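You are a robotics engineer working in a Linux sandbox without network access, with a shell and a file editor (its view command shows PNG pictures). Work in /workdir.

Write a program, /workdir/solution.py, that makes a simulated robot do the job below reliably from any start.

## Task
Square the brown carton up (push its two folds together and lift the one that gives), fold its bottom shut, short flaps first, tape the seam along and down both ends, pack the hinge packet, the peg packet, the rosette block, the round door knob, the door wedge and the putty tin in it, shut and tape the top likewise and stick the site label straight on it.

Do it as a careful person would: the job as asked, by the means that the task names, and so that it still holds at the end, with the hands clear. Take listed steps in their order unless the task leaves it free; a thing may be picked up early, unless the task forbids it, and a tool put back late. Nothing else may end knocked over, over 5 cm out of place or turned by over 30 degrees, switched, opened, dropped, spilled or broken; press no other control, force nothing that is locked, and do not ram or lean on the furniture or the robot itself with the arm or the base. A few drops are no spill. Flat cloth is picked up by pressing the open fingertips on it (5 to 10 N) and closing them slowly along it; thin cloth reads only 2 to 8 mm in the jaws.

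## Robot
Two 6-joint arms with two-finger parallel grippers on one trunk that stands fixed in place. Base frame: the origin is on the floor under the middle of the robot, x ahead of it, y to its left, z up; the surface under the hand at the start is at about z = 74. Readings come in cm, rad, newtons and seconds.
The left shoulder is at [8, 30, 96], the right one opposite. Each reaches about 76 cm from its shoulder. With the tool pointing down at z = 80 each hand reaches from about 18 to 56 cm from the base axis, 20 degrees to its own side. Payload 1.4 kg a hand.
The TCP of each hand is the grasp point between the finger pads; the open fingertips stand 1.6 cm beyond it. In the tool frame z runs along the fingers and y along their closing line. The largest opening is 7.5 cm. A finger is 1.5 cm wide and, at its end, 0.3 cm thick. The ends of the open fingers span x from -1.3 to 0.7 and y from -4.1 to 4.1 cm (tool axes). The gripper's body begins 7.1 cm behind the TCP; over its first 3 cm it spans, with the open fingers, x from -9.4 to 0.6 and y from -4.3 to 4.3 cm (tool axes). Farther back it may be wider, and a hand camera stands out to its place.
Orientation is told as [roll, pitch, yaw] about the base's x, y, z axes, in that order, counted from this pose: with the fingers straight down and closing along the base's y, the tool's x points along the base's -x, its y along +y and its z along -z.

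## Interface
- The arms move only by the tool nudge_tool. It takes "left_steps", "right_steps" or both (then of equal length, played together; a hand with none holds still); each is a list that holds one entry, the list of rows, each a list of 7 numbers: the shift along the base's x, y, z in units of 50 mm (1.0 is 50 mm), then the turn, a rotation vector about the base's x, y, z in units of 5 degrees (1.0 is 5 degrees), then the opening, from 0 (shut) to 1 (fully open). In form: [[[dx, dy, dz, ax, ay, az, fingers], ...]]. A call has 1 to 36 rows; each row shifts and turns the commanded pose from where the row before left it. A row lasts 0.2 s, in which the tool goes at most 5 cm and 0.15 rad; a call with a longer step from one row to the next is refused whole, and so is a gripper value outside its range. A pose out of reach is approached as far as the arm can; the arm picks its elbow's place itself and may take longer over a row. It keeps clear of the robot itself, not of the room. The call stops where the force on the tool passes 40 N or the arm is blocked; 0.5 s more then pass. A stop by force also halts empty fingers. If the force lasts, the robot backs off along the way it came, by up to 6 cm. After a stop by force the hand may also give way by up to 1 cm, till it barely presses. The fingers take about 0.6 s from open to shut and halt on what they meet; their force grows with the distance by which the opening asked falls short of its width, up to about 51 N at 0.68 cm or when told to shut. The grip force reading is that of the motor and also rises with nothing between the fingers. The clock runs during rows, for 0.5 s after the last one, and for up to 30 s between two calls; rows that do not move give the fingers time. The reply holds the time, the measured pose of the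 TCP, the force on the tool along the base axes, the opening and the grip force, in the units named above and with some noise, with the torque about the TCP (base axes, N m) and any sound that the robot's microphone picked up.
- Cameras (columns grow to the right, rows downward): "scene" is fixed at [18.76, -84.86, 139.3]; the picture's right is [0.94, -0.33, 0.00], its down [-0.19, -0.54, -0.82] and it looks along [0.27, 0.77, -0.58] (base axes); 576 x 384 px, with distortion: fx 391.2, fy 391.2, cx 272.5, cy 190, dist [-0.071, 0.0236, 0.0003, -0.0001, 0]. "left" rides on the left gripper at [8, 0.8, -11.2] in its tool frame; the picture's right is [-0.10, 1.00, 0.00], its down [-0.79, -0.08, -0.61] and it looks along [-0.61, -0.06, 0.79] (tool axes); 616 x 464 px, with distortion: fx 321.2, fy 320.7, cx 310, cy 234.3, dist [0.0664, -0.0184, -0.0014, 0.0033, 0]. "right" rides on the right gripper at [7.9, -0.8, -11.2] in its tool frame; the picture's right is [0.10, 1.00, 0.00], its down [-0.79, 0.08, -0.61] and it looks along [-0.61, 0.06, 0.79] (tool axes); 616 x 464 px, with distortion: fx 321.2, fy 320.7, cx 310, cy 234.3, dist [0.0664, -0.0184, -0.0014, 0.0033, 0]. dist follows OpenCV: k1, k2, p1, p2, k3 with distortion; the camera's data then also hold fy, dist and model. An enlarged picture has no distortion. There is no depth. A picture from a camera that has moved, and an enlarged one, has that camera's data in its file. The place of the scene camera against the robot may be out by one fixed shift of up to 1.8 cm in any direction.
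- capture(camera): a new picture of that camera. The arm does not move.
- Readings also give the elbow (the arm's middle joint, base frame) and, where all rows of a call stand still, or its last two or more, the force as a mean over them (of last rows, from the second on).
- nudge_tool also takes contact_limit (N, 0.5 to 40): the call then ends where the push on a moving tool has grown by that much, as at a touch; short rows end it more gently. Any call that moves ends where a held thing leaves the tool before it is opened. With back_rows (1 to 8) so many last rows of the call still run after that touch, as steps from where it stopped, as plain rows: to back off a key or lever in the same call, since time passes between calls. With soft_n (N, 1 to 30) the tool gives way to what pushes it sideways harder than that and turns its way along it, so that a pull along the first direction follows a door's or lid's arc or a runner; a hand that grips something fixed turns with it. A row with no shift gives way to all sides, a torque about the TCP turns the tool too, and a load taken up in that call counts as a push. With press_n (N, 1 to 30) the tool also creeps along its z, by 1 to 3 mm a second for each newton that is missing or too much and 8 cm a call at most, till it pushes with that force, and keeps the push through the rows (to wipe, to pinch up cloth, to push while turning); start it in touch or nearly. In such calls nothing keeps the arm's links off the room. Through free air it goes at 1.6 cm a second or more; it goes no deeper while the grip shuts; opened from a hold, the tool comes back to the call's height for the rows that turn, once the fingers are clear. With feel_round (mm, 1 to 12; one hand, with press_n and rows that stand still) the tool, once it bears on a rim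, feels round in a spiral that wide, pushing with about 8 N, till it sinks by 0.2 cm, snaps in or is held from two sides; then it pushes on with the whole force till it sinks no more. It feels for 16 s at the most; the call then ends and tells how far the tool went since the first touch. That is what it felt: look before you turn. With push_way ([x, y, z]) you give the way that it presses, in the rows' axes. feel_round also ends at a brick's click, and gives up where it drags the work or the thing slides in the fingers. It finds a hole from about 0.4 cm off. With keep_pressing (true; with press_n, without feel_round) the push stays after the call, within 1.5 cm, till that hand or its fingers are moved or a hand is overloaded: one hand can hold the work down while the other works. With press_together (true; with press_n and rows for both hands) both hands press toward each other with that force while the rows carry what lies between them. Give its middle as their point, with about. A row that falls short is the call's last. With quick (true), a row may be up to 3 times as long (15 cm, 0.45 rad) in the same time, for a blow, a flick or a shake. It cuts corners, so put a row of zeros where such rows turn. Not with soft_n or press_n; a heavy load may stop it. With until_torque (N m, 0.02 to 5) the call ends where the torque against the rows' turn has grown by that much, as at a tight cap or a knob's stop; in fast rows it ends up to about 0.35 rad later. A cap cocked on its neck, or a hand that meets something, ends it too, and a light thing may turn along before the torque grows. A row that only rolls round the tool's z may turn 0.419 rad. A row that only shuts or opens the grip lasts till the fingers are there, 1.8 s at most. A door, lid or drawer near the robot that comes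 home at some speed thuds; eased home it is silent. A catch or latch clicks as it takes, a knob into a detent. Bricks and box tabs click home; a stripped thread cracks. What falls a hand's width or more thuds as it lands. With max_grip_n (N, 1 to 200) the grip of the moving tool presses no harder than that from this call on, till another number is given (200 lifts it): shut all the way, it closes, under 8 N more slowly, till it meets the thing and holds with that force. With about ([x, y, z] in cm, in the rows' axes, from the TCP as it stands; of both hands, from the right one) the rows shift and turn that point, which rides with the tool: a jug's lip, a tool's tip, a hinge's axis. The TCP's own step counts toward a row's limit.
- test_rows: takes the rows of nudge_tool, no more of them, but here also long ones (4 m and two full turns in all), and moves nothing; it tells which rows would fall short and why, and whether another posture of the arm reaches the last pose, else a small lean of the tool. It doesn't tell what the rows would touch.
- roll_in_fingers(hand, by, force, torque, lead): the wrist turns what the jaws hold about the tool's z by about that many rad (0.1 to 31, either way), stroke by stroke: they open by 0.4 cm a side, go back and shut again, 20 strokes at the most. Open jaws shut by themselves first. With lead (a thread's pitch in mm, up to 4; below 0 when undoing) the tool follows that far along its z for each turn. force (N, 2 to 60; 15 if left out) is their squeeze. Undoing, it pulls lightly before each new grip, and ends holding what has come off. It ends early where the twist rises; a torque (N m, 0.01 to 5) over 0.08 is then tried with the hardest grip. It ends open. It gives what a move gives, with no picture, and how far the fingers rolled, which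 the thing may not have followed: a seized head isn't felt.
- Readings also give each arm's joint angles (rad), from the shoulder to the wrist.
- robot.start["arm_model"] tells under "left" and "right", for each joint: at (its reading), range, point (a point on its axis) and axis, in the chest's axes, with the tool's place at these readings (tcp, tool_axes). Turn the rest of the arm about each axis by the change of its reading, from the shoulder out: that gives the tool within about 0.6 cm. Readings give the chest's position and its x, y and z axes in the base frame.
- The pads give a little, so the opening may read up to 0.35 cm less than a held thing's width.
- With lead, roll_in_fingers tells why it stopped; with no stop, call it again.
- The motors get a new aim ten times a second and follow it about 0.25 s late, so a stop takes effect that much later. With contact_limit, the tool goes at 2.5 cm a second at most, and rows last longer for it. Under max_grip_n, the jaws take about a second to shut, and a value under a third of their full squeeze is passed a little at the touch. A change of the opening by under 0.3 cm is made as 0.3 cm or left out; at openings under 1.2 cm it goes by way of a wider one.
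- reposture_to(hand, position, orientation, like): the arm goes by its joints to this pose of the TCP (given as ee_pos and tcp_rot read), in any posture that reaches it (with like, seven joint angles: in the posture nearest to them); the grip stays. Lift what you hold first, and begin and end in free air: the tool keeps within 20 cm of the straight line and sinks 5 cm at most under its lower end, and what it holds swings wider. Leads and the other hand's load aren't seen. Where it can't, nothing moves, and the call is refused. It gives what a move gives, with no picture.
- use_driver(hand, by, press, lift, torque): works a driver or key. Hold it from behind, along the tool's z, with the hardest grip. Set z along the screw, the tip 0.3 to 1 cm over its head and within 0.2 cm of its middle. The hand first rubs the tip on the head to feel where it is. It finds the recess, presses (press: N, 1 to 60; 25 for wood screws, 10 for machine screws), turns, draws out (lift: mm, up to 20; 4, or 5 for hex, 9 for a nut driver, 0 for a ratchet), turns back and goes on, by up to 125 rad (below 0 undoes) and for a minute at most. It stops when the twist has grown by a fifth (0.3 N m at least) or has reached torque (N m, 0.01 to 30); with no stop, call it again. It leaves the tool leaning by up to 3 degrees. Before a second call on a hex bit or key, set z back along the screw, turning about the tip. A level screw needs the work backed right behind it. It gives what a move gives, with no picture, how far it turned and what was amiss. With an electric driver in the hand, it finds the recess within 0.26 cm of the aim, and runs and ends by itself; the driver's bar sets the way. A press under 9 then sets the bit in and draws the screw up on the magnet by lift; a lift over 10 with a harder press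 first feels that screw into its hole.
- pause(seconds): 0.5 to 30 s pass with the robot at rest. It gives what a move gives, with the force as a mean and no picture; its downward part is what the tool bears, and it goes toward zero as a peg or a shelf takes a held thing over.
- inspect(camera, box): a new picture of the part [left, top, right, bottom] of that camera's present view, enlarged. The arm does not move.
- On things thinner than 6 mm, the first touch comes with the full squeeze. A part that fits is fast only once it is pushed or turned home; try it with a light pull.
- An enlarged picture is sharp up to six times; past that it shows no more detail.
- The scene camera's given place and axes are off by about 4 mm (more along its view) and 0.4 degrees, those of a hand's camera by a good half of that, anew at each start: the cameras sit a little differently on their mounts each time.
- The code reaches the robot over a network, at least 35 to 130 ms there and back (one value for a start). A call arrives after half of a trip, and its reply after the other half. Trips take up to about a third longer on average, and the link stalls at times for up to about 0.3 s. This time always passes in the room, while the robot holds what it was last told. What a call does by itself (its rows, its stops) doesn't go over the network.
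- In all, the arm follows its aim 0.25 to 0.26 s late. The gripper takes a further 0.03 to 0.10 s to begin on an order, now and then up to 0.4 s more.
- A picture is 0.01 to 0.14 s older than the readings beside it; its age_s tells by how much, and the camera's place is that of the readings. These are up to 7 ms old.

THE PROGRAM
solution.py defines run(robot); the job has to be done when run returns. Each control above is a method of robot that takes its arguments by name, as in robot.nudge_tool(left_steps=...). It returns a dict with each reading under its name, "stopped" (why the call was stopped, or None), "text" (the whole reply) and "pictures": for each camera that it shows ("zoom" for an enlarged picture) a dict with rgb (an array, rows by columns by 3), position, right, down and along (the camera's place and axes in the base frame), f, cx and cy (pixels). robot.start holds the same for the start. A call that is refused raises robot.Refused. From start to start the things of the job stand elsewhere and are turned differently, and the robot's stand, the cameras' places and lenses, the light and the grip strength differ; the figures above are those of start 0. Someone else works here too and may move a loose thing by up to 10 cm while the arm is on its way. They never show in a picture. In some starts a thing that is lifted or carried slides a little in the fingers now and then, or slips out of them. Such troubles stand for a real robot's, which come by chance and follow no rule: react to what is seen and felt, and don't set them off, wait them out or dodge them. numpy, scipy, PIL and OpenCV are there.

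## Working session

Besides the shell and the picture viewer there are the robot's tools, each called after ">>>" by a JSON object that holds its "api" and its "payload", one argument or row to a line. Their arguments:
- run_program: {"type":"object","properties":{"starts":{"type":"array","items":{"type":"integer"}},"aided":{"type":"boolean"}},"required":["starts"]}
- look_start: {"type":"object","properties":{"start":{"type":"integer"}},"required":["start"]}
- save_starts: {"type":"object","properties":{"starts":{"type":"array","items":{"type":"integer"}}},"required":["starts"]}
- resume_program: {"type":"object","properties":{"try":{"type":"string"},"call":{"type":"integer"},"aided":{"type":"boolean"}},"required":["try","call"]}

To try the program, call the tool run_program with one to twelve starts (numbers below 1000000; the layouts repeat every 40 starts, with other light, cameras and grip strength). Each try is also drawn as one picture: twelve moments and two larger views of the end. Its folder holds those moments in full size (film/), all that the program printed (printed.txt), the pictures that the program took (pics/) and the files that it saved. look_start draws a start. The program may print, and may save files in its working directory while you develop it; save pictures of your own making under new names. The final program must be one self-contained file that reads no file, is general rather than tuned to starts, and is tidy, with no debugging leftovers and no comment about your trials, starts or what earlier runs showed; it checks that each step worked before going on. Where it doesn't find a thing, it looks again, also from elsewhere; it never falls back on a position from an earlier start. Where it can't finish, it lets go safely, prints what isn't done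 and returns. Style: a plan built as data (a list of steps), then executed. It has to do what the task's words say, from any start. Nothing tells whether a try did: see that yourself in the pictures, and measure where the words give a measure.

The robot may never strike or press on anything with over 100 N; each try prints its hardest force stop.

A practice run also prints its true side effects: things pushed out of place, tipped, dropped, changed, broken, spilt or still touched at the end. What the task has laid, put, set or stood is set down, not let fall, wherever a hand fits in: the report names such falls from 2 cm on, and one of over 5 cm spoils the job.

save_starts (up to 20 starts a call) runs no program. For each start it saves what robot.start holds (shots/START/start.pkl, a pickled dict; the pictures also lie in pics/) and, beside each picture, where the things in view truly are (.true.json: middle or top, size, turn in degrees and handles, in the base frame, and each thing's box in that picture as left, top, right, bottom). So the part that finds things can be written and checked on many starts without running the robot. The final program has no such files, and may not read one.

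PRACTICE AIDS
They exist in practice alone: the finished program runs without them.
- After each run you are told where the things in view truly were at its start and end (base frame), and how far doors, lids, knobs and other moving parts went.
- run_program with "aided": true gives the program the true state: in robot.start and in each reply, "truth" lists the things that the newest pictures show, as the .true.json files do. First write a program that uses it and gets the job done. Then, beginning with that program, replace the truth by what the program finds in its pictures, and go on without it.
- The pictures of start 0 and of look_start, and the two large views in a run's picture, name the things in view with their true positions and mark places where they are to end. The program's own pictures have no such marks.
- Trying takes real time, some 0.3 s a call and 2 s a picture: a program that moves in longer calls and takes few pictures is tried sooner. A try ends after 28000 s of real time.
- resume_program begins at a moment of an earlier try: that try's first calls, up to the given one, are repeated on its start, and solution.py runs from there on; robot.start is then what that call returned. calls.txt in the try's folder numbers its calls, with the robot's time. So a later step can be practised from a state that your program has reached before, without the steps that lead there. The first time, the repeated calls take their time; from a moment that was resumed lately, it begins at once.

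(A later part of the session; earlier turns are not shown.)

```bash
cd /workdir; cat src/d_see.py src/z_plan.py src/y_mend.py
```

```text
# ---------------------------------------------------------------- finding the things

CELL, FAINT = 0.4, -0.07
AHEAD, ACROSS = np.arange(12, 80, CELL), np.arange(-76, 76, CELL)
BENDS = {'skew': vec(15, 0, 0, 0, 0), 'short flaps': vec(0, 20, 20, 0, 0), 'long flaps': vec(0, 0, 0, 15, 15)}


def table_tones(views):
    """The tones of the table in one camera's pictures: of all that lies on it, it is the plainest."""
    grid = sheet(line(40, 66, 27), line(-45, 60, 100), TABLE)
    seen = np.vstack([tones(view.sample(view.rgb, grid))[view.sample(view.free, grid) > 250] for view in views])
    middle = np.median(seen[seen[:, 1] - seen[:, 2] < np.median(seen[:, 1] - seen[:, 2])], 0)
    for _ in range(3):
        middle = np.median(seen[norm(seen[:, 1:] - middle[1:]) < 0.07], 0)
    return middle


def lies_in(thing, other):
    """Whether the middle or one of the ends of a thing lies in another."""
    half = 0 if isinstance(thing, Carton) else (thing.size[0] - thing.size[1]) / 2
    points = [level(thing.centre, TABLE + 0.3)] + [thing.centre + s * half * thing.axes[:, 0] for s in (1, -1) if half]
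    return other.block().distance(np.array(points)).min() <= 0


def best_fit(guesses, views, spread, others):
    """The best fit from several first guesses, each in the pictures that show it best; none may lie in another thing."""
    faces, best = [other.shape()[0] for other in others], (guesses[0], -1.0)
    for guess in guesses:
        probe = Probe(guess)
        ranked = sorted(views, key=lambda view: -probe.weights(guess, view, faces)[0].sum() / norm(guess.centre - view.eye))
        turns = isinstance(guess, Carton) or guess.fallen or TURNS.get(guess.name, 1) > 0
        thing, merit = fit(guess, ranked[:5], np.r_[spread[:2], spread[2] * turns, spread[3:]], others)
        if merit > best[1] and not any(lies_in(thing, other) for other in others):
            best = thing, merit
    return best


def upright(name, place):
    return [Thing(SIZES[name], place, yaw, name=name) for yaw in range(0, TURNS[name], 90) or [0]]


def on_its_side(name, place):
    rolls = {'door wedge': (90, -90), 'round door knob': (85, -85)}.get(name, [90])
    return [Thing(SIZES[name], place, yaw, name=name, tilt=(roll, 0)).resting()
            for roll in rolls for yaw in range(0, max(180, TURNS[name]), 60)]


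class Survey:
    """Pictures of the whole table, merged into views from above. After an upset, a thing may lie on its side."""

    def __init__(self, views, upset=False):
        self.views, self.upset, self.tops = views, upset, {}

    def from_above(self, height):
        """The tones that most pictures agree on at a height, on a level grid; not a number where none shows it."""
        if height not in self.tops:
            grid, layers = sheet(AHEAD, ACROSS, TABLE + height), []
            for view in self.views:
                shown = (norm(grid - view.eye) < 3 * (view.eye[2] - TABLE - height)) & (view.sample(view.free, grid) > 250)
                layers.append(np.where(shown[..., None], tones(view.sample(view.rgb, grid)) - view.table, np.nan))
            self.tops[height] = np.ma.median(np.ma.masked_invalid(layers), 0).filled(np.nan)
        return self.tops[height]

    def edges(self):
        """How near the table comes to the robot, and how far it goes to the right and to the left."""
        def onset(strip, count):
            return np.argmax(np.convolve(strip, [1] * 8 + [-1] * 8, 'same')[:count])

        bare = np.nan_to_num(likeness(self.from_above(0), 'table'), nan=-1) > 0
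        front = np.mean([AHEAD[onset(bare[:, np.abs(ACROSS - y) < 10].mean(1), 75)] for y in (-35, 35)])
        strip = bare[(AHEAD > front + 2) & (AHEAD < 70)].mean(0)
        return front, ACROSS[onset(strip, 85)], ACROSS[-1 - onset(strip[::-1], 70)]

    def patches(self, height, paint, size, allowed):
        """The middles of the patches that suit a paint better than their surroundings do, the best one first."""
        like = np.nan_to_num(likeness(self.from_above(height), paint), nan=-1).astype(np.float32)
        inner, outer = (cv2.GaussianBlur(like, (0, 0), width / CELL) for width in (size / 3, size))
        like, grid = inner - 0.8 * outer - 3 * ~allowed, sheet(AHEAD, ACROSS, TABLE)
        for _ in range(4):
            middle = grid[np.unravel_index(like.argmax(), like.shape)]
            like[norm(grid - middle) < size + 2] = -9
            yield middle

    def guesses(self, name, allowed):
        """For each likely place of a thing, the ways in which it may lie there."""
        if name == 'carton':
            return ([Carton(p, 8, -90, -88)] for p in self.patches(0, 'card', 22, allowed))
        if name == 'gun':
            return ([Thing(SIZES[name], p - turn(Z, yaw) @ ROLL, yaw, name=name) for yaw in range(0, 360, 90)]
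                    for p in self.patches(4, 'orange', 9, allowed))
        if name == 'feeder':
            return ([Thing(SIZES[name], p, yaw, name=name) for yaw in (-20, 15)]
                    for p in self.patches(7.5, 'white', 8, allowed & (ACROSS < -15) & (AHEAD < 70)[:, None]))
        return (upright(name, p) + on_its_side(name, p) * self.upset for p in self.patches(2.3, SHAPES[name][0][2][0], 4, allowed))

    def seek(self, name, others, edges, near=NONE, within=np.inf):
        """Finds a thing on the table by its paint; returns it with the merit of its fit."""
        grid, (front, right, left) = sheet(AHEAD, ACROSS, TABLE), edges
        x, y = grid[..., 0], grid[..., 1]
        allowed = np.all([x > front, x < 77, y > right, y < left, norm(grid - level(near, TABLE)) < within]
                         + [other.block().distance(grid) > 0.5 for other in others], 0)
        fits = []
        for guesses in self.guesses(name, allowed):
            fits.append(best_fit(guesses, self.views, [2, 2, 25], others))
            if fits[-1][1] > 0.1:
                break
        return max(fits, key=lambda found: found[1])


def others_than(bot, name):
    return [thing for other, thing in bot.things.items() if other != name and other not in bot.lost]


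def look_round(bot, hands, shift):
    """New pictures of the whole table, from those postures of the survey, shifted a little, that are free."""
    views = []
    for degrees in SURVEY:
        poses = {h: posture(h, np.add(degrees, [shift, 0, -abs(shift), 0, 0, 0])) for h in hands}
        poses = {h: (*pose, bot.arm[h].idle()) for h, pose in poses.items() if clearance(bot, h, pose, 7.5, blocks_of(bot)) > 3}
        if poses:
            travel(bot, **poses)
            views += [bot.look(h) for h in poses]
    travel(bot, **{h: (*posture(h, REST), bot.arm[h].idle()) for h in hands})
    return views


def take_stock(bot):
    """Finds the edges of the table and all things of the job."""
    survey = Survey(bot.known['survey'])
    edges = bot.known['edges'] = survey.edges()
    bot.known['work place'] = vec(np.clip(edges[0] + 11, 39, 45), 0, TABLE)
    for name in ('carton', 'gun', 'feeder', *ITEMS):
        bot.things.pop(name, None)
        thing, merit = None, -1.0
        for shift in (0, -10, -22):
            survey = Survey(survey.views + look_round(bot, HANDS, shift)) if shift else survey
            thing, merit = max((thing, merit), survey.seek(name, others_than(bot, name), edges), key=lambda found: found[1])
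            seen(bot, name, thing, merit)
            if merit > 0:
                break
        require(merit > FAINT, f'the {name} is not found')
        bot.things[name] = thing
    bot.known['squaring place'] = squaring_place(bot)
    del bot.known['survey']


def play_of(box, bends):
    """By how much the skew and the upper flaps of the carton may differ from what is expected. Tape keeps it from skewing."""
    play = sum((BENDS[bend] for bend in bends), np.r_[0, 4 * (box.upper < 80)] * (box.skew > -80))
    return play * np.r_[box.lower[0] < 45, np.ones(4)]


def refit(bot, name, views, bends=(), guess=None, least=0.0):
    """Looks for a thing where it is expected and, since it may have been moved, round about. True if it is there."""
    guess, others = guess or bot.things[name], others_than(bot, name)
    give = play_of(guess, bends) if name == 'carton' else [6 * (name in ITEMS)]
    spreads = ((1.5, 6), (5, 16)) if least >= 0 else ((1.5, 6),)
    thing, merit = max((best_fit([guess], views, np.r_[shift, shift, angle, give], others) for shift, angle in spreads),
                       key=lambda found: found[1])
    seen(bot, name, thing, merit, views)
    if merit > least:
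        bot.things[name] = thing if name == 'carton' else thing.resting()
        bot.known['last views'] = views
    return merit > least


def watch(bot, name, hands, aside, nearer=0):
    """Takes the hands to where their cameras see a thing well, and takes a picture with each."""
    thing, blocks, goals = bot.things[name], blocks_of(bot), {}
    target = level(thing.centre, min(thing.centre[2], 85))
    for h in hands:
        if name == 'carton':
            bearing, slope, distance = -55 * SIDE[h], 38, 47
        else:
            bearing, slope, distance = heading(target - vec(6, 30 * SIDE[h], 0)), 60, 36
        options = [(eyeing(target, bearing + aside + 15 * i, slope + 10 * j, distance - nearer + 6 * k), i * i + j * j + k * k)
                   for i in range(-2, 3) for j in range(-2, 3) for k in (-1, 0, 1, 2)]
        options.sort(key=lambda option: option[1] + 200 * max(0, 0.1 - joints(h, *option[0])[1]))
        goals[h] = (*max(options[:30], key=lambda option: min(3, clearance(bot, h, option[0], 7.5, blocks)))[0], bot.arm[h].idle())
    travel(bot, **goals)
    return [bot.look(h) for h in hands]


def find(bot, name, *bends, hands=HANDS):
    """Finds a thing anew: from where it is best seen, then from other sides, then by a search."""
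    views = []
    for aside in (0, 25, -25):
        views += watch(bot, name, hands, aside)
        if refit(bot, name, views, bends):
            return bot.things[name]
    if name == 'carton':
        box, before = bot.things[name], bot.known['carton before']
        mishaps = [before, box.but(pitch=-90 - box.pitch), *(box.but(yaw=box.yaw + angle) for angle in (45, 90, -45))]
        found = any(refit(bot, name, views, bends, guess, 0.03) for guess in mishaps)
    else:
        found = search(bot, name, hands, 17)
    require(found or refit(bot, name, views[:len(hands)], bends, least=FAINT), f'the {name} is not found')
    return bot.things[name]


def search(bot, name, hands, within):
    """Looks for a thing round about where it last was. True if it is found."""
    views, last = [], bot.things[name]
    for shift in (0, -12):
        views += look_round(bot, hands, shift)
        bot.things[name], merit = Survey(views, True).seek(name, others_than(bot, name), bot.known['edges'], last.centre, within)
        seen(bot, name, bot.things[name], merit, views)
        if merit > FAINT and make_out(bot, name) if name in ITEMS else merit > 0:
            return True
        bot.things[name] = last
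    return False


def make_out(bot, name):
    """Looks closely whether a thing is upright or has fallen over; what the fingers have felt counts too. True if it is there."""
    def merit_in_each(thing):
        return np.mean([best_fit([thing], [view], [0.6, 0.6, 3], others)[1] for view in views])

    views, others = [view for aside in (35, -35, 0) for view in watch(bot, name, ['left'], aside, 10)], others_than(bot, name)
    ways = [best_fit(guesses(name, bot.things[name].centre), views, [2, 2, 25], others)[0] for guesses in (upright, on_its_side)]
    thing, merit = max(((thing, merit_in_each(thing)) for thing in ways),
                       key=lambda found: found[1] - 0.05 * bot.misgrips.count((name, found[0].fallen)))
    note('   ways', name, [round(merit_in_each(way), 3) for way in ways], 'truth', bot.robot.truth.get(name)); seen(bot, name, thing, merit, views)
    if merit > 0:
        bot.things[name] = thing
    return merit > 0


def alike(before, after, period):
    return norm(after.centre - before.centre) < 1.5 and abs(wrap(after.yaw - before.yaw, period or 1)) < 12


def approach(bot, name, plan, refine=True):
    """Takes the hands to where the plan has them hover, and looks once more; follows a thing that has been moved."""
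    period = 360 if name in ITEMS and bot.things[name].fallen else TURNS.get(name, 360)
    for _ in range(4):
        before, hover = bot.things[name], plan()[0]
        travel(bot, **hover)
        if not refit(bot, name, [bot.look(h) for h in hover]) or not alike(before, bot.things[name], period):
            find(bot, name, hands=list(hover))
            travel(bot, **plan()[0])
        elif not refine:
            bot.things[name] = before
        if alike(before, bot.things[name], period):
            return plan()
    raise Trouble(f'the {name} does not stay in one place')


# ---------------------------------------------------------------- the plan

def always(bot):
    return True


def still_flat(bot):
    return bot.things['carton'].skew < -30 and lying(bot)


def lying(bot):
    return bot.things['carton'].pitch != 0


def closed_end_up(bot):
    return not lying(bot) and bot.things['carton'].lower[0] < 45


def short_flaps_up(bot):
    return min(bot.things['carton'].upper[:2]) < 70 or 'jammed' in bot.known


def long_flaps_up(bot):
    return min(bot.things['carton'].upper[2:]) < 80


def unheld(bot):
    return not norm(bot.left.push)


def label_on_feeder(bot):
    return 'label grip' not in bot.known or label_not_laid(bot) and refit(bot, 'feeder', watch(bot, 'feeder', ['right'], 0))


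def label_not_laid(bot):
    return 'label' not in bot.known


def shut_and_tape(end, depth, hold):
    """The stages for one end of the carton; its short flaps are bent to `depth` degrees for `hold` seconds."""
    strip = [(long_flaps_up, fold_long_flaps), (unheld, set_straight), (unheld, hold_down), (always, fetch_gun, REVERSED),
             (always, lay_tape), (always, cut_tape), (always, lay_gun_by), (always, check_strip)]
    return [(f'fold the {end} shut and tape its seam', [(short_flaps_up, fold_short_flaps, depth, hold), *strip]),
            ('turn the carton round', [(always, swap_ends)]),
            (f'tape the {end} down its other end', strip)]


# Each stage is an aim and its steps; each step is a condition, an action and the action's arguments.
PLAN = [
    ('calibrate the arms and cameras', [(always, calibrate)]),
    ('find the things', [(always, take_stock)]),
    ('lay the tape gun ready', [(always, park_gun)]),
    ('clear the work place', [(always, clear_work_place)]),
    ('square the carton up', [(still_flat, bring_carton), (still_flat, square_up), (lying, stand_up), (always, true_up)]),
    *shut_and_tape('bottom', 153, 3),
    ('turn the carton over', [(closed_end_up, lay_over), (lying, stand_up)]),
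    *[(f'pack thing {number + 1} of {len(ITEMS)}', [(always, pack_one)]) for number in range(len(ITEMS))],
    *shut_and_tape('top', 138, 30),
    ('put the tape gun back', [(always, make_room_for_gun), (always, return_gun)]),
    ('stick the label on', [(label_on_feeder, take_label), (label_not_laid, lay_label), (always, press_label)]),
]
ATTEMPTS = 4


def carry_out(bot, aim, steps):
    """Runs a stage; after trouble it puts things right and begins anew. Returns the trouble that remains, if any."""
    trouble = None
    for _ in range(ATTEMPTS):
        try:
            if trouble:
                print(f'Trying again to {aim}: {trouble}.')
                recover(bot)
            for condition, action, *arguments in steps:
                if condition(bot):
                    bot.known['carton before'] = bot.things.get('carton')
                    action(bot, *arguments)
            return None
        except (Trouble, bot.robot.Refused) as error:
            trouble = error
    return trouble


def run(robot):
    bot, undone = Bot(robot), []
    for number, (aim, steps) in enumerate(PLAN):
        trouble = carry_out(bot, aim, steps)
        if trouble:
            undone.append(f'{aim} ({trouble})')
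            if not isinstance(trouble, Doubt):
                undone += [later for later, _ in PLAN[number + 1:]]
                break
    try:
        let_go(bot)
    except (Trouble, robot.Refused) as trouble:
        undone.append(f'take the hands clear ({trouble})')
    print('Not done: ' + '; '.join(undone) + '.' if undone else 'The carton is packed, taped and labelled.')


# ---------------------------------------------------------------- putting things right after trouble

def withdraw(bot, arm):
    """Takes the push off a hand and draws it back along its fingers, then upward till it is clear of all things."""
    (p, R), opening = arm.aim, np.clip(arm.grip or arm.opening / 7.5 + 0.2, 0.25, 1) * (not arm.holds)
    way = [(p - 3 * R[:, 2] * (not arm.holds) + up * Z, R) for up in range(1, 25, 2)]
    way = [pose for pose in way if joints(arm.hand, *pose)[1] > -0.05]
    free = [clearance(bot, arm.hand, pose, 7.5 * opening, blocks_of(bot), -1) > 2 for pose in [(p, R), *way]]
    bot.go(arm.hand, (None, None, opening, NONE), rest=2)
    if way and not free[0]:
        bot.go(arm.hand, *way[:(free + [True]).index(True)], step=1.5)


def let_go(bot, keep=None):
    """Sets down what the hands hold, but for one thing to keep, and takes them clear of the work."""
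    bot.wait(1)
    for name, place in bot.lost.items():
        if name in SIZES:
            bot.things[name] = Thing((30, 30, 20) if name == 'gun' else (12, 12, 8), place, name=name)
    for arm in (bot.right, bot.left):
        if arm.holds in {'carton', 'label'} - {keep}:
            arm.hold(None)
        withdraw(bot, arm)
    if bot.right.holds == 'gun':
        lay_gun_by(bot)
    if bot.left.holds:
        set_down(bot, *bot.known['taken'])
    travel(bot, **{h: (*posture(h, REST), bot.arm[h].idle()) for h in HANDS})


def recover(bot):
    """Frees the hands, then finds out how the carton stands and where anything that has slipped out lies."""
    let_go(bot, keep='label')
    for name in list(bot.lost):
        if name in SIZES:
            require(search(bot, name, HANDS, 40), f'the {name} is not found')
        del bot.lost[name]
    if 'carton' in bot.things:
        box = bot.things['carton']
        if box.upper[2] > 60 and not bot.known['taped']:
            bot.things['carton'] = box.but(upper=(90, 90, 48, 48))
        find(bot, 'carton', 'skew')
```

```bash
cd /workdir; cat src/a_base.py
```

```text
"""Makes up a flat carton, packs it, tapes it shut and labels it, with two arms.

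Lengths are in cm, angles in degrees (joint angles in rad), forces in N; all in the base frame.
"""
import re
from contextlib import suppress
from functools import cache, cached_property

import cv2
import numpy as np
from scipy.sparse import coo_matrix
from scipy.sparse.csgraph import connected_components
from scipy.spatial.distance import cdist
from scipy.spatial.transform import Rotation

TABLE = 74.0
HANDS = ('left', 'right')
SIDE = {'left': 1.0, 'right': -1.0}
X, Y, Z = np.eye(3)
NONE = np.zeros(3)
DOWN = np.diag([-1.0, 1.0, -1.0])


class Trouble(Exception):
    """A step did not give what it should."""


class Doubt(Trouble):
    """A result does not look right, but the rest of the job can go on."""


class Shifted(Trouble):
    """A thing does not lie as the plan for it had assumed; nothing has been touched yet."""


def require(condition, message, kind=Trouble):
    if not condition:
        raise kind(message)


# ---------------------------------------------------------------- geometry

def vec(*values):
    return np.array(values, float)


def norm(v):
    return np.linalg.norm(v, axis=-1)


def unit(v):
    return np.asarray(v, float) / norm(v)


def sin(degrees):
    return np.sin(np.radians(degrees))


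def cos(degrees):
    return np.cos(np.radians(degrees))


def wrap(degrees, period=360):
    return (degrees + period / 2) % period - period / 2


def heading(v):
    return np.degrees(np.arctan2(v[1], v[0]))


def level(p, z):
    return vec(p[0], p[1], z)


def spin(v):
    """Rotation matrix of a rotation vector."""
    return cv2.Rodrigues(np.asarray(v, float))[0]


def rotvec(R):
    return Rotation.from_matrix(R).as_rotvec()


def turn(axis, degrees):
    return spin(unit(axis) * np.radians(degrees))


def rpy(roll=0.0, pitch=0.0, yaw=0.0):
    """Tool axes, counted from fingers down; a negative pitch points them ahead."""
    return turn(Z, yaw) @ turn(Y, pitch) @ turn(X, roll) @ DOWN


def frame(z, y):
    x = unit(np.cross(y, z))
    return np.column_stack([x, np.cross(unit(z), x), unit(z)])


def tip(p, R):
    """The TCP for fingertips at p."""
    return p - 1.6 * R[:, 2]


# ---------------------------------------------------------------- the arms

LIMITS = np.array([[-2.58, 3.01], [-1.53, 2.05], [0.04, 3.05], [-1.53, 1.53], [0.04, 3.10], [-2.05, 2.05]])
STIFFNESS = vec(80, 80, 80, 11, 10, 10)
SLACK = vec(0.007, 0.020, 0.017, 0.017, 0.013, 0.013)
WRIST = vec(4.4, 0, 16.63)
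FULL_GRIP, GENTLE_GRIP = 200, 30


def chain(hand, q):
    """Tool position and axes, and each joint's point and axis, at the joint angles q."""
    s = SIDE[hand]
    axes = [-s * Z, Y, Y, Y, s * X, s * Z]
    links = [vec(6, 30 * s, 96), 2 * X, 26.4 * Z, vec(24.5, 0, 6.0), -7.4 * Z, NONE]
    p, R, points, ways = NONE, np.eye(3), [], []
    for link, axis, angle in zip(links, axes, q - vec(0, 0, 1, 1, 1, 0) * np.pi / 2):
        p = p + R @ link
        points.append(p)
        ways.append(R @ axis)
        R = R @ spin(axis * angle)
    R = R @ DOWN
    return p + R @ WRIST, R, np.array(points), np.array(ways)


def joints(hand, p, R):
    """Joint angles for a tool pose, and their least distance from a limit (below 0: out of reach)."""
    s = SIDE[hand]
    w = p - R @ WRIST - vec(6, 30 * s, 96)
    azimuth = np.arctan2(w[1], w[0])
    L = spin(-azimuth * Z) @ R
    side = np.arcsin(np.clip(L[1, 2], -1, 1))
    pitch = (np.arctan2(-L[2, 2], L[0, 2]) + 2.0) % (2 * np.pi) - 2.0
    M = (spin((pitch - np.pi / 2) * Y) @ spin(side * X)).T @ L @ DOWN
    r, h = np.hypot(w[0], w[1]) - 2 - 7.4 * np.cos(pitch), w[2] + 7.4 * np.sin(pitch)
    d, upper, lower = np.hypot(r, h), 26.4, np.hypot(24.5, 6.0)
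    bend = np.arccos(np.clip((d * d - upper ** 2 - lower ** 2) / (2 * upper * lower), -1, 1))
    shoulder = np.arctan2(r, h) - np.arctan2(lower * np.sin(bend), upper + lower * np.cos(bend))
    elbow = bend + np.arctan2(6.0, 24.5)
    q = vec(-s * azimuth, shoulder, elbow, pitch - shoulder - elbow + np.pi / 2, np.pi / 2 + s * side,
            s * np.arctan2(M[1, 0], M[0, 0]))
    return q, min(np.min(q - LIMITS[:, 0]), np.min(LIMITS[:, 1] - q), (upper + lower - d) / 5)


def read_pose(reading, hand):
    return np.array(reading[hand + '_ee_pos']), rpy(*np.degrees(reading[hand + '_tcp_rot']))


class Arm:
    """One arm: where it is meant to be, and the command that brings its soft joints there."""

    def __init__(self, hand, reading):
        self.hand = hand
        self.offset, self.mount, self.table = np.zeros(6), np.zeros(6), None
        self.grip = min(1.0, reading[hand + '_opening'] / 7.5)
        self.read(reading)
        self.sent, self.astray, self.squeeze = self.read_at, False, FULL_GRIP
        self.restart()
        self.hold(None)

    def hold(self, name, spheres=(), load=(0.0, NONE), point=1.2 * Z):
        """Notes what the hand holds: the spheres that fill it, its weight and middle, and its work point, in tool axes."""
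        self.holds, self.width, self.load, self.point = name, self.opening, load, point
        self.held = np.reshape(spheres, (-1, 4))

    def has_lost(self, text):
        return self.holds and (f'({self.hand} hand): the held thing left' in text or self.opening < self.width / 2 - 0.05)

    def read(self, reading):
        self.read_at = read_pose(reading, self.hand)
        self.opening = reading[self.hand + '_opening']

    def restart(self):
        self.aim, self.way, self.bias, self.push = self.pose(), np.zeros(6), np.zeros(6), NONE

    def angles(self):
        return joints(self.hand, *self.read_at)[0] + self.offset

    def pose(self):
        return chain(self.hand, self.angles())[:2]

    def tips(self):
        p, R = self.pose()
        return p + 1.6 * R[:, 2]

    def idle(self):
        """The opening for a way through free air."""
        return 0 if self.holds else 1

    def levers(self, q, point):
        p, R, points, axes = chain(self.hand, q)
        return np.cross(axes, p + R @ point - points) / 100

    def felt(self):
        """The hand's push on its work, from how far the joints trail their command."""
        q = self.angles()
        lag = joints(self.hand, *self.sent)[0] + self.offset - q - SLACK * self.way
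        torque = STIFFNESS * lag - self.levers(q, self.load[1])[:, 2] * self.load[0]
        weight = 1 / (STIFFNESS * SLACK + 0.2)
        return np.linalg.lstsq(self.levers(q, self.point) * weight[:, None], torque * weight, rcond=None)[0]

    def command(self, q, push):
        """The pose to ask for; where a joint meets its limit, the others keep the work point in place."""
        torque = self.levers(q, self.point) @ push + self.levers(q, self.load[1])[:, 2] * self.load[0]
        wish = q - self.offset + SLACK * self.way + self.bias + torque / STIFFNESS
        held = np.clip(wish, LIMITS[:, 0], LIMITS[:, 1])
        if np.any(held != wish):
            levers = self.levers(q, self.point).T
            held[:3] += np.linalg.lstsq(levers[:, :3], levers @ (wish - held), rcond=0.08)[0]
        return chain(self.hand, held)[:2]


def swing(hand, start, end, lift=0.0):
    """Waypoints from one pose to another, evenly through the joints."""
    q0, q1 = joints(hand, *start)[0], joints(hand, *end)[0]
    count = int(np.abs(q1 - q0).max() / 0.12) + 1
    way = []
    for share in np.arange(1, count + 1) / count:
        p, R = chain(hand, q0 + (q1 - q0) * share)[:2]
        way.append((p + Z * lift * np.sin(np.pi * share), R))
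    return way


def finely(poses, stages):
    """The stages, with as many between them as keep every row within the robot's longest step."""
    fine = []
    for stage in stages:
        steps = [(p - p0, rotvec(R @ R0.T)) for (p0, R0, *_), (p, R, _) in zip(poses, stage)]
        count = max(int(max(norm(shift) / 4.9, norm(angle) / 0.147)) + 1 for shift, angle in steps)
        fine += [[(p - shift * rest, spin(-angle * rest) @ R, opening) for (p, R, opening), (shift, angle) in zip(stage, steps)]
                 for rest in np.arange(count)[::-1] / count]
        poses = stage
    return fine


def rows_of(start, goals):
    return [np.r_[(p - p0) / 5, np.degrees(rotvec(R @ R0.T)) / 5, opening].tolist()
            for (p0, R0, *_), (p, R, opening) in zip([start, *goals], goals)]


class Bot:
    """The robot, with its readings and pictures put right by what the survey has found."""

    def __init__(self, robot):
        self.robot = robot
        self.arm = {h: Arm(h, robot.start) for h in HANDS}
        self.left, self.right = self.arm['left'], self.arm['right']
        self.heard = ''
        self.known = {}
        self.things = {}
        self.lost = {}
        self.misgrips = []

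    def take(self, reply):
        for arm in self.arm.values():
            arm.read(reply)
        self.heard += ''.join(re.findall(r'heard:(.*\w)', reply['text']))
        return reply

    def wait(self, seconds):
        self.take(self.robot.pause(seconds=seconds))

    def limit_grip(self, hand, newtons):
        arm = self.arm[hand]
        if arm.squeeze != newtons:
            self.take(self.robot.nudge_tool(**{hand + '_steps': [[[0.0] * 6 + [arm.grip]]]}, max_grip_n=newtons))
            arm.squeeze = newtons

    def send(self, goals):
        """Plays (position, axes, opening) goals for each hand.

        Any stop sets the commands of both hands to their readings. After a harmless one they are taken up again.
        """
        hands, todo, mishaps = list(goals), list(zip(*goals.values())), 0
        while todo:
            arms = [self.arm[h] for h in hands]
            todo = finely([arm.sent for arm in arms], todo)
            size = int(np.ceil(len(todo) / np.ceil(len(todo) / 36)))
            rows = {arm.hand + '_steps': [rows_of(arm.sent, part)] for arm, part in zip(arms, zip(*todo[:size]))}
            reply = self.take(self.robot.nudge_tool(**rows))
            stop, short = reply['stopped'] or '', 'out of reach' in reply['text']
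            cut = re.search(r'row (\d+)', stop or reply['text']) if stop or short else None
            size = min(size, int(cut[1])) if cut else size
            for arm, (p, R, opening) in zip(arms, todo[size - 1]):
                arm.sent, arm.grip = (p, R), opening
                if f'{arm.hand} hand out of reach' in reply['text']:
                    arm.sent, arm.astray = arm.command(arm.angles(), arm.push), True
            if stop:
                still = [arm for arm in self.arm.values() if arm not in arms]
                hands += [arm.hand for arm in still]
                todo = [(*stage, *((*arm.sent, arm.grip) for arm in still)) for stage in todo]
                for arm in self.arm.values():
                    arm.sent = arm.read_at
            emptied = [arm for arm in self.arm.values() if arm.has_lost(reply['text'])]
            mishaps += 3 if stop else bool(cut)
            if emptied or mishaps > 8 or stop and not re.search('left the tool|was blocked;', stop):
                for h in hands:
                    self.arm[h].restart()
                for arm in emptied:
                    self.lose(arm)
                raise Trouble('a move was stopped')
            todo = todo[size - bool(stop):]
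            if len(todo) == 1 and '(right hand): the arm was blocked' in stop and self.right.load[0]:
                last = dict(zip(hands, todo[0]))
                self.set_command(self.right, *last['right'][:2])
                hands, todo = ['left'], [(last['left'],)]

    def set_command(self, arm, p, R):
        """Commands a pose near the present one outright, also where a load makes the arm trail it by far."""
        with suppress(self.robot.Refused):
            angles = Rotation.from_matrix(R @ DOWN).as_euler('xyz')
            self.take(self.robot.reposture_to(hand=arm.hand, position=p.tolist(), orientation=angles.tolist()))
            arm.sent, arm.astray = (p, R), False

    def lose(self, arm):
        """Notes where a thing has slipped out of a hand."""
        name, (p, R) = arm.holds, arm.pose()
        self.lost[name] = p + R @ arm.load[1]
        arm.hold(None)
        raise Trouble(f'the {name} has slipped from the fingers')

    def move(self, left=None, right=None, step=3.0, turn_step=0.11, rest=0, settle=0):
        """Straight legs through waypoints (position, axes, opening, push); None keeps a value."""
        ways = {h: way for h, way in zip(HANDS, (left, right)) if way is not None}
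        goals = {h: [] for h in ways}
        now = {h: (*self.arm[h].aim, self.arm[h].grip, self.arm[h].push) for h in ways}
        q = {h: joints(h, *self.arm[h].aim)[0] for h in ways}
        for k in range(max(len(way) for way in ways.values())):
            given = {h: (*(way[k] if k < len(way) else ()), *[None] * 4) for h, way in ways.items()}
            to = {h: [old if new is None else new for old, new in zip(now[h], given[h])] for h in ways}
            legs = {h: (to[h][0] - now[h][0], rotvec(to[h][1] @ now[h][1].T), to[h][3] - now[h][3]) for h in ways}
            count = max(int(max(norm(shift) / step, norm(angle) / turn_step, norm(push) / 2.5) - 1e-6) + 1
                        for shift, angle, push in legs.values())
            for h, (shift, angle, push) in legs.items():
                arm = self.arm[h]
                for share in np.arange(1, count + 1) / count:
                    ahead = self.solve(h, now[h][0] + shift * share, spin(angle * share) @ now[h][1], to[h][2])
                    arm.way = np.clip(arm.way + (ahead - q[h]) / 0.002, -1, 1)
                    q[h] = ahead
                    goals[h].append((*arm.command(ahead, now[h][3] + push * share), to[h][2]))
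            now = to
        for h in ways:
            goals[h] += goals[h][-1:] * rest
            self.arm[h].aim, self.arm[h].push = tuple(now[h][:2]), now[h][3]
        self.send(goals)
        for _ in range(settle):
            self.settle(ways)

    def regain(self):
        """In free air: gives a hand whose command is no longer known exactly a new one."""
        for arm in self.arm.values():
            if (arm.astray or norm(arm.pose()[0] - arm.aim[0]) > 3) and not norm(arm.push):
                self.set_command(arm, *arm.sent)

    def solve(self, hand, p, R, opening):
        q, margin = joints(hand, p, R)
        require(margin > -0.2, f'the {hand} hand cannot reach {np.round(p)}')
        return q

    def settle(self, hands):
        """Takes out what friction has left between the aim and the readings."""
        goals = {}
        for h in hands:
            arm = self.arm[h]
            p, R = arm.pose()
            if norm(p - arm.aim[0]) > 0.12 or norm(rotvec(R @ arm.aim[1].T)) > 0.02:
                q = joints(h, *arm.aim)[0]
                gap = np.clip(q - arm.angles(), -0.05, 0.05)
                off = np.abs(gap) > 0.0015
                arm.bias = arm.bias + off * gap * np.where(gap * arm.way > 0, 0.9, 0.4)
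                arm.way = np.where(off, np.sign(gap), arm.way)
                goals[h] = [(*arm.command(q, arm.push), arm.grip)] * 2
        if goals:
            self.send(goals)

    def feel_down(self, *hands):
        """Lowers hands that are nearly in touch till they bear lightly on what lies under them."""
        for _ in range(3):
            aims = {h: level(self.arm[h].aim[0], min(self.arm[h].aim[0][2], self.arm[h].pose()[0][2])) for h in hands}
            self.move(**{h: [(p, None, None, -3 * Z)] for h, p in aims.items()}, step=0.4, rest=1)

    def go(self, hand, *way, **options):
        self.move(**{hand: way}, **options)

    def both(self, way_of, **options):
        self.move(*(way_of(h) for h in HANDS), **options)

    def look(self, hand):
        return View(hand, self.robot.capture(camera=hand)['pictures'][hand], self.arm)
```

```bash
cd /workdir; cat src/c_room.py
```

```text
# ---------------------------------------------------------------- the things and the room between them

LONG, SHORT, WALL, FLAP, CARD = 12.0, 8.5, 5.05, 8.4, 0.35
ITEMS = {'hinge packet': (8.0, 4.8, 2.8), 'peg packet': (7.5, 4.5, 3.4), 'rosette block': (5.6, 5.6, 2.4),
         'round door knob': (4.8, 4.8, 3.9), 'door wedge': (8.4, 3.6, 3.0), 'putty tin': (5.4, 5.4, 3.4)}
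TURNS = {'hinge packet': 180, 'peg packet': 180, 'rosette block': 90, 'round door knob': 0, 'door wedge': 360, 'putty tin': 0}
SIZES = {**ITEMS, 'gun': (30.7, 12.5, 5.8), 'feeder': (15.2, 12.0, 7.5)}


def prism(corners, foot, top, paint):
    """The faces and edges of an upright prism; `top` may give each corner a height of its own."""
    low, high = (np.column_stack([corners, np.broadcast_to(z, len(corners))]) for z in (foot, top))
    n, after = len(corners), np.roll(np.arange(len(corners)), -1)
    faces = [*np.stack([low, low[after], high[after], high], 1)]
    faces += [end[[i, i + 1, n - 2 - i, n - 1 - i]] for end in (low, high) for i in range(n // 2 - 1)]
    edges = [np.stack(ends, 1) for ends in [(low, low[after]), (high, high[after])] + [(low, high)] * (n == 4)]
    return np.array(faces), np.vstack(edges), [paint] * len(faces)


def slab(x0, x1, width, foot, top, paint, y=0.0):
    return prism([(x, y + s * width / 2) for x, s in ((x0, -1), (x0, 1), (x1, 1), (x1, -1))], foot, top, paint)


def drum(radius, foot, top, paint, x=0.0, y=0.0):
    return prism([(x + radius * cos(a), y + radius * sin(a)) for a in range(0, 360, 30)], foot, top, paint)


SHAPES = {
    'hinge packet': [slab(-4, 4, 4.8, 0, 2.8, 'blue')],
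    'peg packet': [slab(-3.75, 3.75, 4.5, 0, 3.4, 'green')],
    'rosette block': [slab(-2.8, 2.8, 5.6, 0, 2.0, 'mahogany')],
    'round door knob': [drum(2.2, 0, 0.4, 'black'), drum(2.42, 2.4, 3.2, 'black')],
    'door wedge': [slab(-4.2, 4.2, 3.6, 0, [3.4, 3.4, 0.3, 0.3], 'pine')],
    'putty tin': [drum(2.74, 0, 3.4, 'red')],
    'gun': [slab(-15.35, -3, 3.0, 1.7, 4.1, 'blue', -1.7), drum(5.5, 0.5, 5.3, 'orange', 3.4, 0.8),
            drum(3.7, 5.3, 5.4, 'blue', 3.4, 0.8), drum(1.2, 0.4, 5.4, None, 14.15, -5.05)],
    'feeder': [slab(-3.5, 7.35, 11.9, 0, 7.2, None), slab(-6.7, 4.7, 7.6, 7.5, 7.51, 'white')],
}


class Thing:
    """A block of the given size, by default upright on the table. A tilt rolls and pitches it about its middle."""

    def __init__(self, size, place, yaw=0.0, foot=TABLE, name=None, tilt=(0, 0)):
        self.size, self.yaw, self.name, self.tilt = np.array(size, float), yaw, name, np.array(tilt, float)
        self.centre = level(place, foot + size[2] / 2)

    @cached_property
    def axes(self):
        return turn(Z, self.yaw) @ turn(Y, self.tilt[1]) @ turn(X, self.tilt[0])

    @property
    def foot(self):
        return self.centre[2] - self.size[2] / 2

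    @property
    def fallen(self):
        return self.tilt.any()

    def block(self):
        return self

    def distance(self, points):
        beyond = np.abs((points - self.centre) @ self.axes) - self.size / 2
        return norm(np.maximum(beyond, 0)) + np.minimum(beyond.max(-1), 0)

    def varied(self, change):
        """Shifted along x and y, turned and, with more figures, raised by so many millimetres and tilted."""
        x, y, yaw, up, *tilt = np.r_[change, NONE][:6]
        return Thing(self.size, self.centre + vec(x, y, 0), wrap(self.yaw + yaw), self.foot + up / 10, self.name, self.tilt + tilt)

    def resting(self):
        """Raised or lowered till it lies on the table."""
        return self.varied([0, 0, 0, 10 * (TABLE - (self.shape()[0][..., 2].min() if self.fallen else self.foot))])

    def shape(self):
        faces, edges, paints = (np.concatenate(part) for part in zip(*SHAPES[self.name]))
        origin = self.centre - self.axes[:, 2] * self.size[2] / 2
        return origin + faces @ self.axes.T, origin + edges @ self.axes.T, paints


class Carton:
    """The carton as twelve panels. Its own x runs along the short walls, y along the long ones, z to the upper end.

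    A pitch of -90 lays that end toward the robot; a skew of -90 folds the walls flat.
    Flap angles (0 open, 90 shut) are those of the left, right, near and far flap.
    """

    def __init__(self, place, yaw, pitch=0.0, skew=0.0, upper=(0, 0, 0, 0), lower=(0, 0, 0, 0)):
        self.place, self.yaw, self.pitch, self.skew = level(place, TABLE), yaw, pitch, skew
        self.upper, self.lower = np.array(upper, float), np.array(lower, float)

    def but(self, **changes):
        return Carton(**{**vars(self), **changes})

    @property
    def axes(self):
        return turn(Z, self.yaw) @ turn(Y, self.pitch)

    @property
    def centre(self):
        return self.place + Z * (CARD / 2 - (self.own_panels() @ self.axes[2]).min())

    def own_panels(self):
        short = vec(cos(self.skew), sin(self.skew), 0)
        walls = [(s * LONG * Y, short, SHORT, s * np.cross(short, Z), WALL - 0.2) for s in (1, -1)]
        walls += [(s * SHORT * short, Y, LONG, -s * X, WALL + 0.15) for s in (-1, 1)]
        walls = [(mid - inward * CARD / 2, along, half, inward, hinge) for mid, along, half, inward, hinge in walls]
        panels = [[mid + along * half * i + Z * hinge * j for i, j in ((-1, -1), (1, -1), (1, 1), (-1, 1))]
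                  for mid, along, half, _, hinge in walls]
        for end, angles in ((Z, self.upper), (-Z, self.lower)):
            for (mid, along, half, inward, hinge), angle in zip(walls, angles):
                flap = FLAP * (end * cos(angle) + inward * sin(angle))
                panels.append([mid + end * hinge + along * (half - 0.3) * i + flap * j
                               for i, j in ((-1, 0), (1, 0), (1, 1), (-1, 1))])
        return np.array(panels)

    def panels(self):
        return self.centre + self.own_panels() @ self.axes.T

    def varied(self, change):
        return self.but(place=self.place + vec(*change[:2], 0), yaw=self.yaw + change[2],
                        skew=max(-88.0, self.skew + change[3]), upper=np.minimum(self.upper + change[4:8], [170, 170, 91, 91]))

    def shape(self):
        panels = self.panels()
        normals = np.cross(panels[:, 1] - panels[:, 0], panels[:, 3] - panels[:, 0])[:, None]
        faces = np.vstack([panels + side * normals / norm(normals)[..., None] for side in (CARD / 2, -CARD / 2)])
        return faces, np.stack([faces, np.roll(faces, -1, 1)], 2).reshape(-1, 2, 3), np.array(['card'] * 24)

    def block(self):
        corners = (self.panels().reshape(-1, 3) - self.place) @ turn(Z, self.yaw)
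        low, high = corners.min(0) - CARD / 2, corners.max(0) + CARD / 2
        return Thing(high - low, self.place + turn(Z, self.yaw) @ (low + high) / 2, self.yaw)


PLATFORM = Thing((29, 91, 10.2), (2.5, 0), foot=76)
TABLE_TOP = Thing((200, 200, 4), (50, 0), foot=TABLE - 4)
FINGER = np.array([(0.4, -1.3), (-0.4, -1.3), (0.3, 0), (-1.5, 0), (0.1, 1.3), (-2.6, 1.3), (-0.2, 2.6), (-3.9, 2.6),
                   (-0.4, 4.2), (-3, 4.2), (-5.7, 4.2), (-8.3, 5.2)])
PALM = np.array([(x, y, -7, 1.8) for x in (-1, -4.4, -7.8) for y in (-2.7, 0, 2.7)]
                + [(-4.4, 0, z, 3.1) for z in (-10.5, -13.5, -16.6)]
                + [(8, 0, -11.2, 1.8), (5, 0, -11, 0.8), (2, 0, -11, 0.8)])


def line(a, b, count):
    return np.linspace(a, b, count)


def balls(points, radius):
    return np.column_stack([points, np.broadcast_to(radius, len(points))])


def moved(spheres, p, R):
    return balls(p + spheres[:, :3] @ R.T, spheres[:, 3])


def body(hand, q, opening):
    """Spheres (centre and radius) that fill an arm with its hand."""
    p, R, points, axes = chain(hand, q)
    radius = 0.3 + 0.15 * (FINGER[:, 1] + 1.3)
    fingers = [np.column_stack([FINGER[:, 0], s * (opening / 2 + radius - 0.15), -FINGER[:, 1], radius]) for s in (1, -1)]
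    motor = SIDE[hand] * axes[4] * 7.2
    return np.vstack([moved(np.vstack([*fingers, PALM]), p, R), balls(line(points[4], points[4] + motor, 3), 3.1),
                      balls(line(points[3], points[3] + motor, 2), 3.3), balls(line(points[3], points[2], 7), 4.3),
                      balls(line(points[2], points[1], 6), 5.0)])


def gap(a, b):
    return (cdist(a[:, :3], b[:, :3]) - a[:, 3:] - b[:, 3]).min()


def room(spheres, blocks):
    return min((block.distance(spheres[:, :3]) - spheres[:, 3]).min() for block in blocks)


class Limb:
    """The other arm, as something to keep clear of."""

    def __init__(self, arm):
        self.spheres = np.vstack([body(arm.hand, joints(arm.hand, *arm.aim)[0], 7.5 * arm.grip), moved(arm.held, *arm.aim)])

    def distance(self, points):
        return (cdist(points, self.spheres[:, :3]) - self.spheres[:, 3]).min(1)


def blocks_of(bot, *but):
    return [thing.block() for name, thing in bot.things.items() if name not in but]


def clearance(bot, hand, pose, opening, blocks, least=0.0):
    """How far the arm and what it holds keep from the blocks, the table and the platform; below 0 out of reach."""
    q, margin = joints(hand, *pose)
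    if margin < least:
        return 30 * margin - 5
    spheres = body(hand, q, opening)
    plain = room(spheres[:-3], [PLATFORM])
    spheres = np.vstack([spheres, moved(bot.arm[hand].held, *pose)])
    return min(plain, room(spheres, blocks or [PLATFORM]), (spheres[:, 2] - spheres[:, 3]).min() - TABLE + 1.5)


def ways_between(hand, start, end):
    """Ways from pose to pose: through the joints, then over rising heights, then by postures off to the side."""
    for height in (0, 86, 92, 98, 104, 110):
        rise, fall = ([(q, R) for q in line(p, level(p, max(p[2], height)), int(max(height - p[2], 0) / 3) + 1)]
                      for p, R in (start, end))
        rise, fall = ([part[0]] + [pose for pose in part[1:] if joints(hand, *pose)[1] > 0] for part in (rise, fall))
        yield rise[1:] + swing(hand, rise[-1], fall[-1]) + fall[-2::-1]
    chance, ends = np.random.default_rng(0), np.array([joints(hand, *pose)[0] for pose in (start, end)])
    for spread in line(0.15, 0.5, 120):
        q = chance.dirichlet((1, 1)) @ ends + spread * chance.normal(size=6)
        by = chain(hand, np.clip(q, LIMITS[:, 0] + 0.1, LIMITS[:, 1] - 0.1))[:2]
        yield swing(hand, start, by) + swing(hand, by, end)


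def route(bot, hand, end, opening, blocks):
    """The first way to a pose that keeps clear of all things; at its ends it may be as near as they are."""
    start = bot.arm[hand].aim
    width = 7.5 * max(opening, bot.arm[hand].grip)
    least = min(0.01, reach(hand, (start, end))) - 0.01
    ends = [(pose[0], clearance(bot, hand, pose, width, blocks, least)) for pose in (start, end)]
    best = (-np.inf, None)
    for way in ways_between(hand, start, end):
        spare = np.inf
        for pose in way:
            asked = min(2.5, *(free - 0.3 + 0.25 * norm(pose[0] - p) for p, free in ends))
            spare = min(spare, clearance(bot, hand, pose, width, blocks, least) - asked)
            if spare < best[0]:
                break
        if spare > best[0] + 0.2 or spare >= 0:
            best = spare, way
        if spare >= 0:
            break
    require(best[0] > -3, f'no free way for the {hand} hand')
    return [(*pose, opening) for pose in best[1]]


def travel(bot, **goals):
    """Takes hands through free air to (position, axes, opening); one after the other where they would meet."""
    def least_gap(stages):
        at = {h: bot.arm[h].aim for h in HANDS}
        gaps = []
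        for stage in stages:
            for k in range(max(map(len, stage.values()))):
                at.update({h: way[min(k, len(way) - 1)][:2] for h, way in stage.items()})
                gaps.append(gap(*(body(h, joints(h, *at[h])[0], 7.5) for h in HANDS)))
        return min(min(gaps), 3.0)

    for arm in [bot.arm[h] for h in HANDS if h not in goals and not norm(bot.arm[h].push) and not bot.arm[h].holds]:
        if any(room(body(h, joints(h, *goal[:2])[0], 7.5), [Limb(arm)]) < 2 for h, goal in goals.items()):
            goals[arm.hand] = *posture(arm.hand, ASIDE), 1
    blocks = blocks_of(bot) + [Limb(bot.arm[h]) for h in HANDS if h not in goals]
    ways = {h: route(bot, h, goal[:2], goal[2], blocks) for h, goal in goals.items()}
    singly = [{h: way} for h, way in ways.items()]
    stages = max(([ways], singly, singly[::-1]), key=least_gap)
    if len(goals) == 2 and least_gap(stages) < 1:
        for hand, other, goal in (('right', bot.left, (*posture('right', ASIDE), goals['right'][2])),
                                  ('left', bot.right, goals['left']), ('right', bot.left, goals['right'])):
            bot.go(hand, *route(bot, hand, goal[:2], goal[2], blocks + [Limb(other)]), step=4.5, turn_step=0.14)
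    else:
        for stage in stages:
            bot.move(**stage, step=4.5, turn_step=0.14)
    bot.regain()


def eyeing(target, bearing, slope, distance):
    """The tool pose whose camera sees a point beside the fingers, looking along a bearing and down a slope."""
    out = -turn(Z, bearing) @ X
    R = end_on(out, 90 - slope - 20)
    return target + distance * (out * cos(slope) + Z * sin(slope)) - R @ vec(8, 0, -11.2), R


def end_on(out, lean):
    """Tool axes for a hand that leans toward `out` and closes across it, with its camera on that side."""
    return frame(-Z * cos(lean) - out * sin(lean), np.cross(out, Z))


def against(edge, way, R, depth):
    """The TCP at which shut fingers, pushing along `way` with their tips `depth` below a level edge, touch it."""
    h = np.linspace(-1.6, 4.6, 63)
    back = np.interp(h, [-1.6, 0, 2.5, 3.8, 4.6], [-0.6, -2, -4.5, -6.5, -9.4])
    rims = np.vstack([np.column_stack([x, s * (0.79 + 0.305 * h), -h]) for x in (back, 0.59 - 0.07 * h) for s in (1, -1)])
    rims = rims @ R.T
    height, along = rims[:, 2].min() + depth, np.cross(Z, way)
    return edge - Z * height - way * (rims[rims[:, 2] <= height] @ way).max() - along * (1.2 * R[:, 2] @ along)
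```

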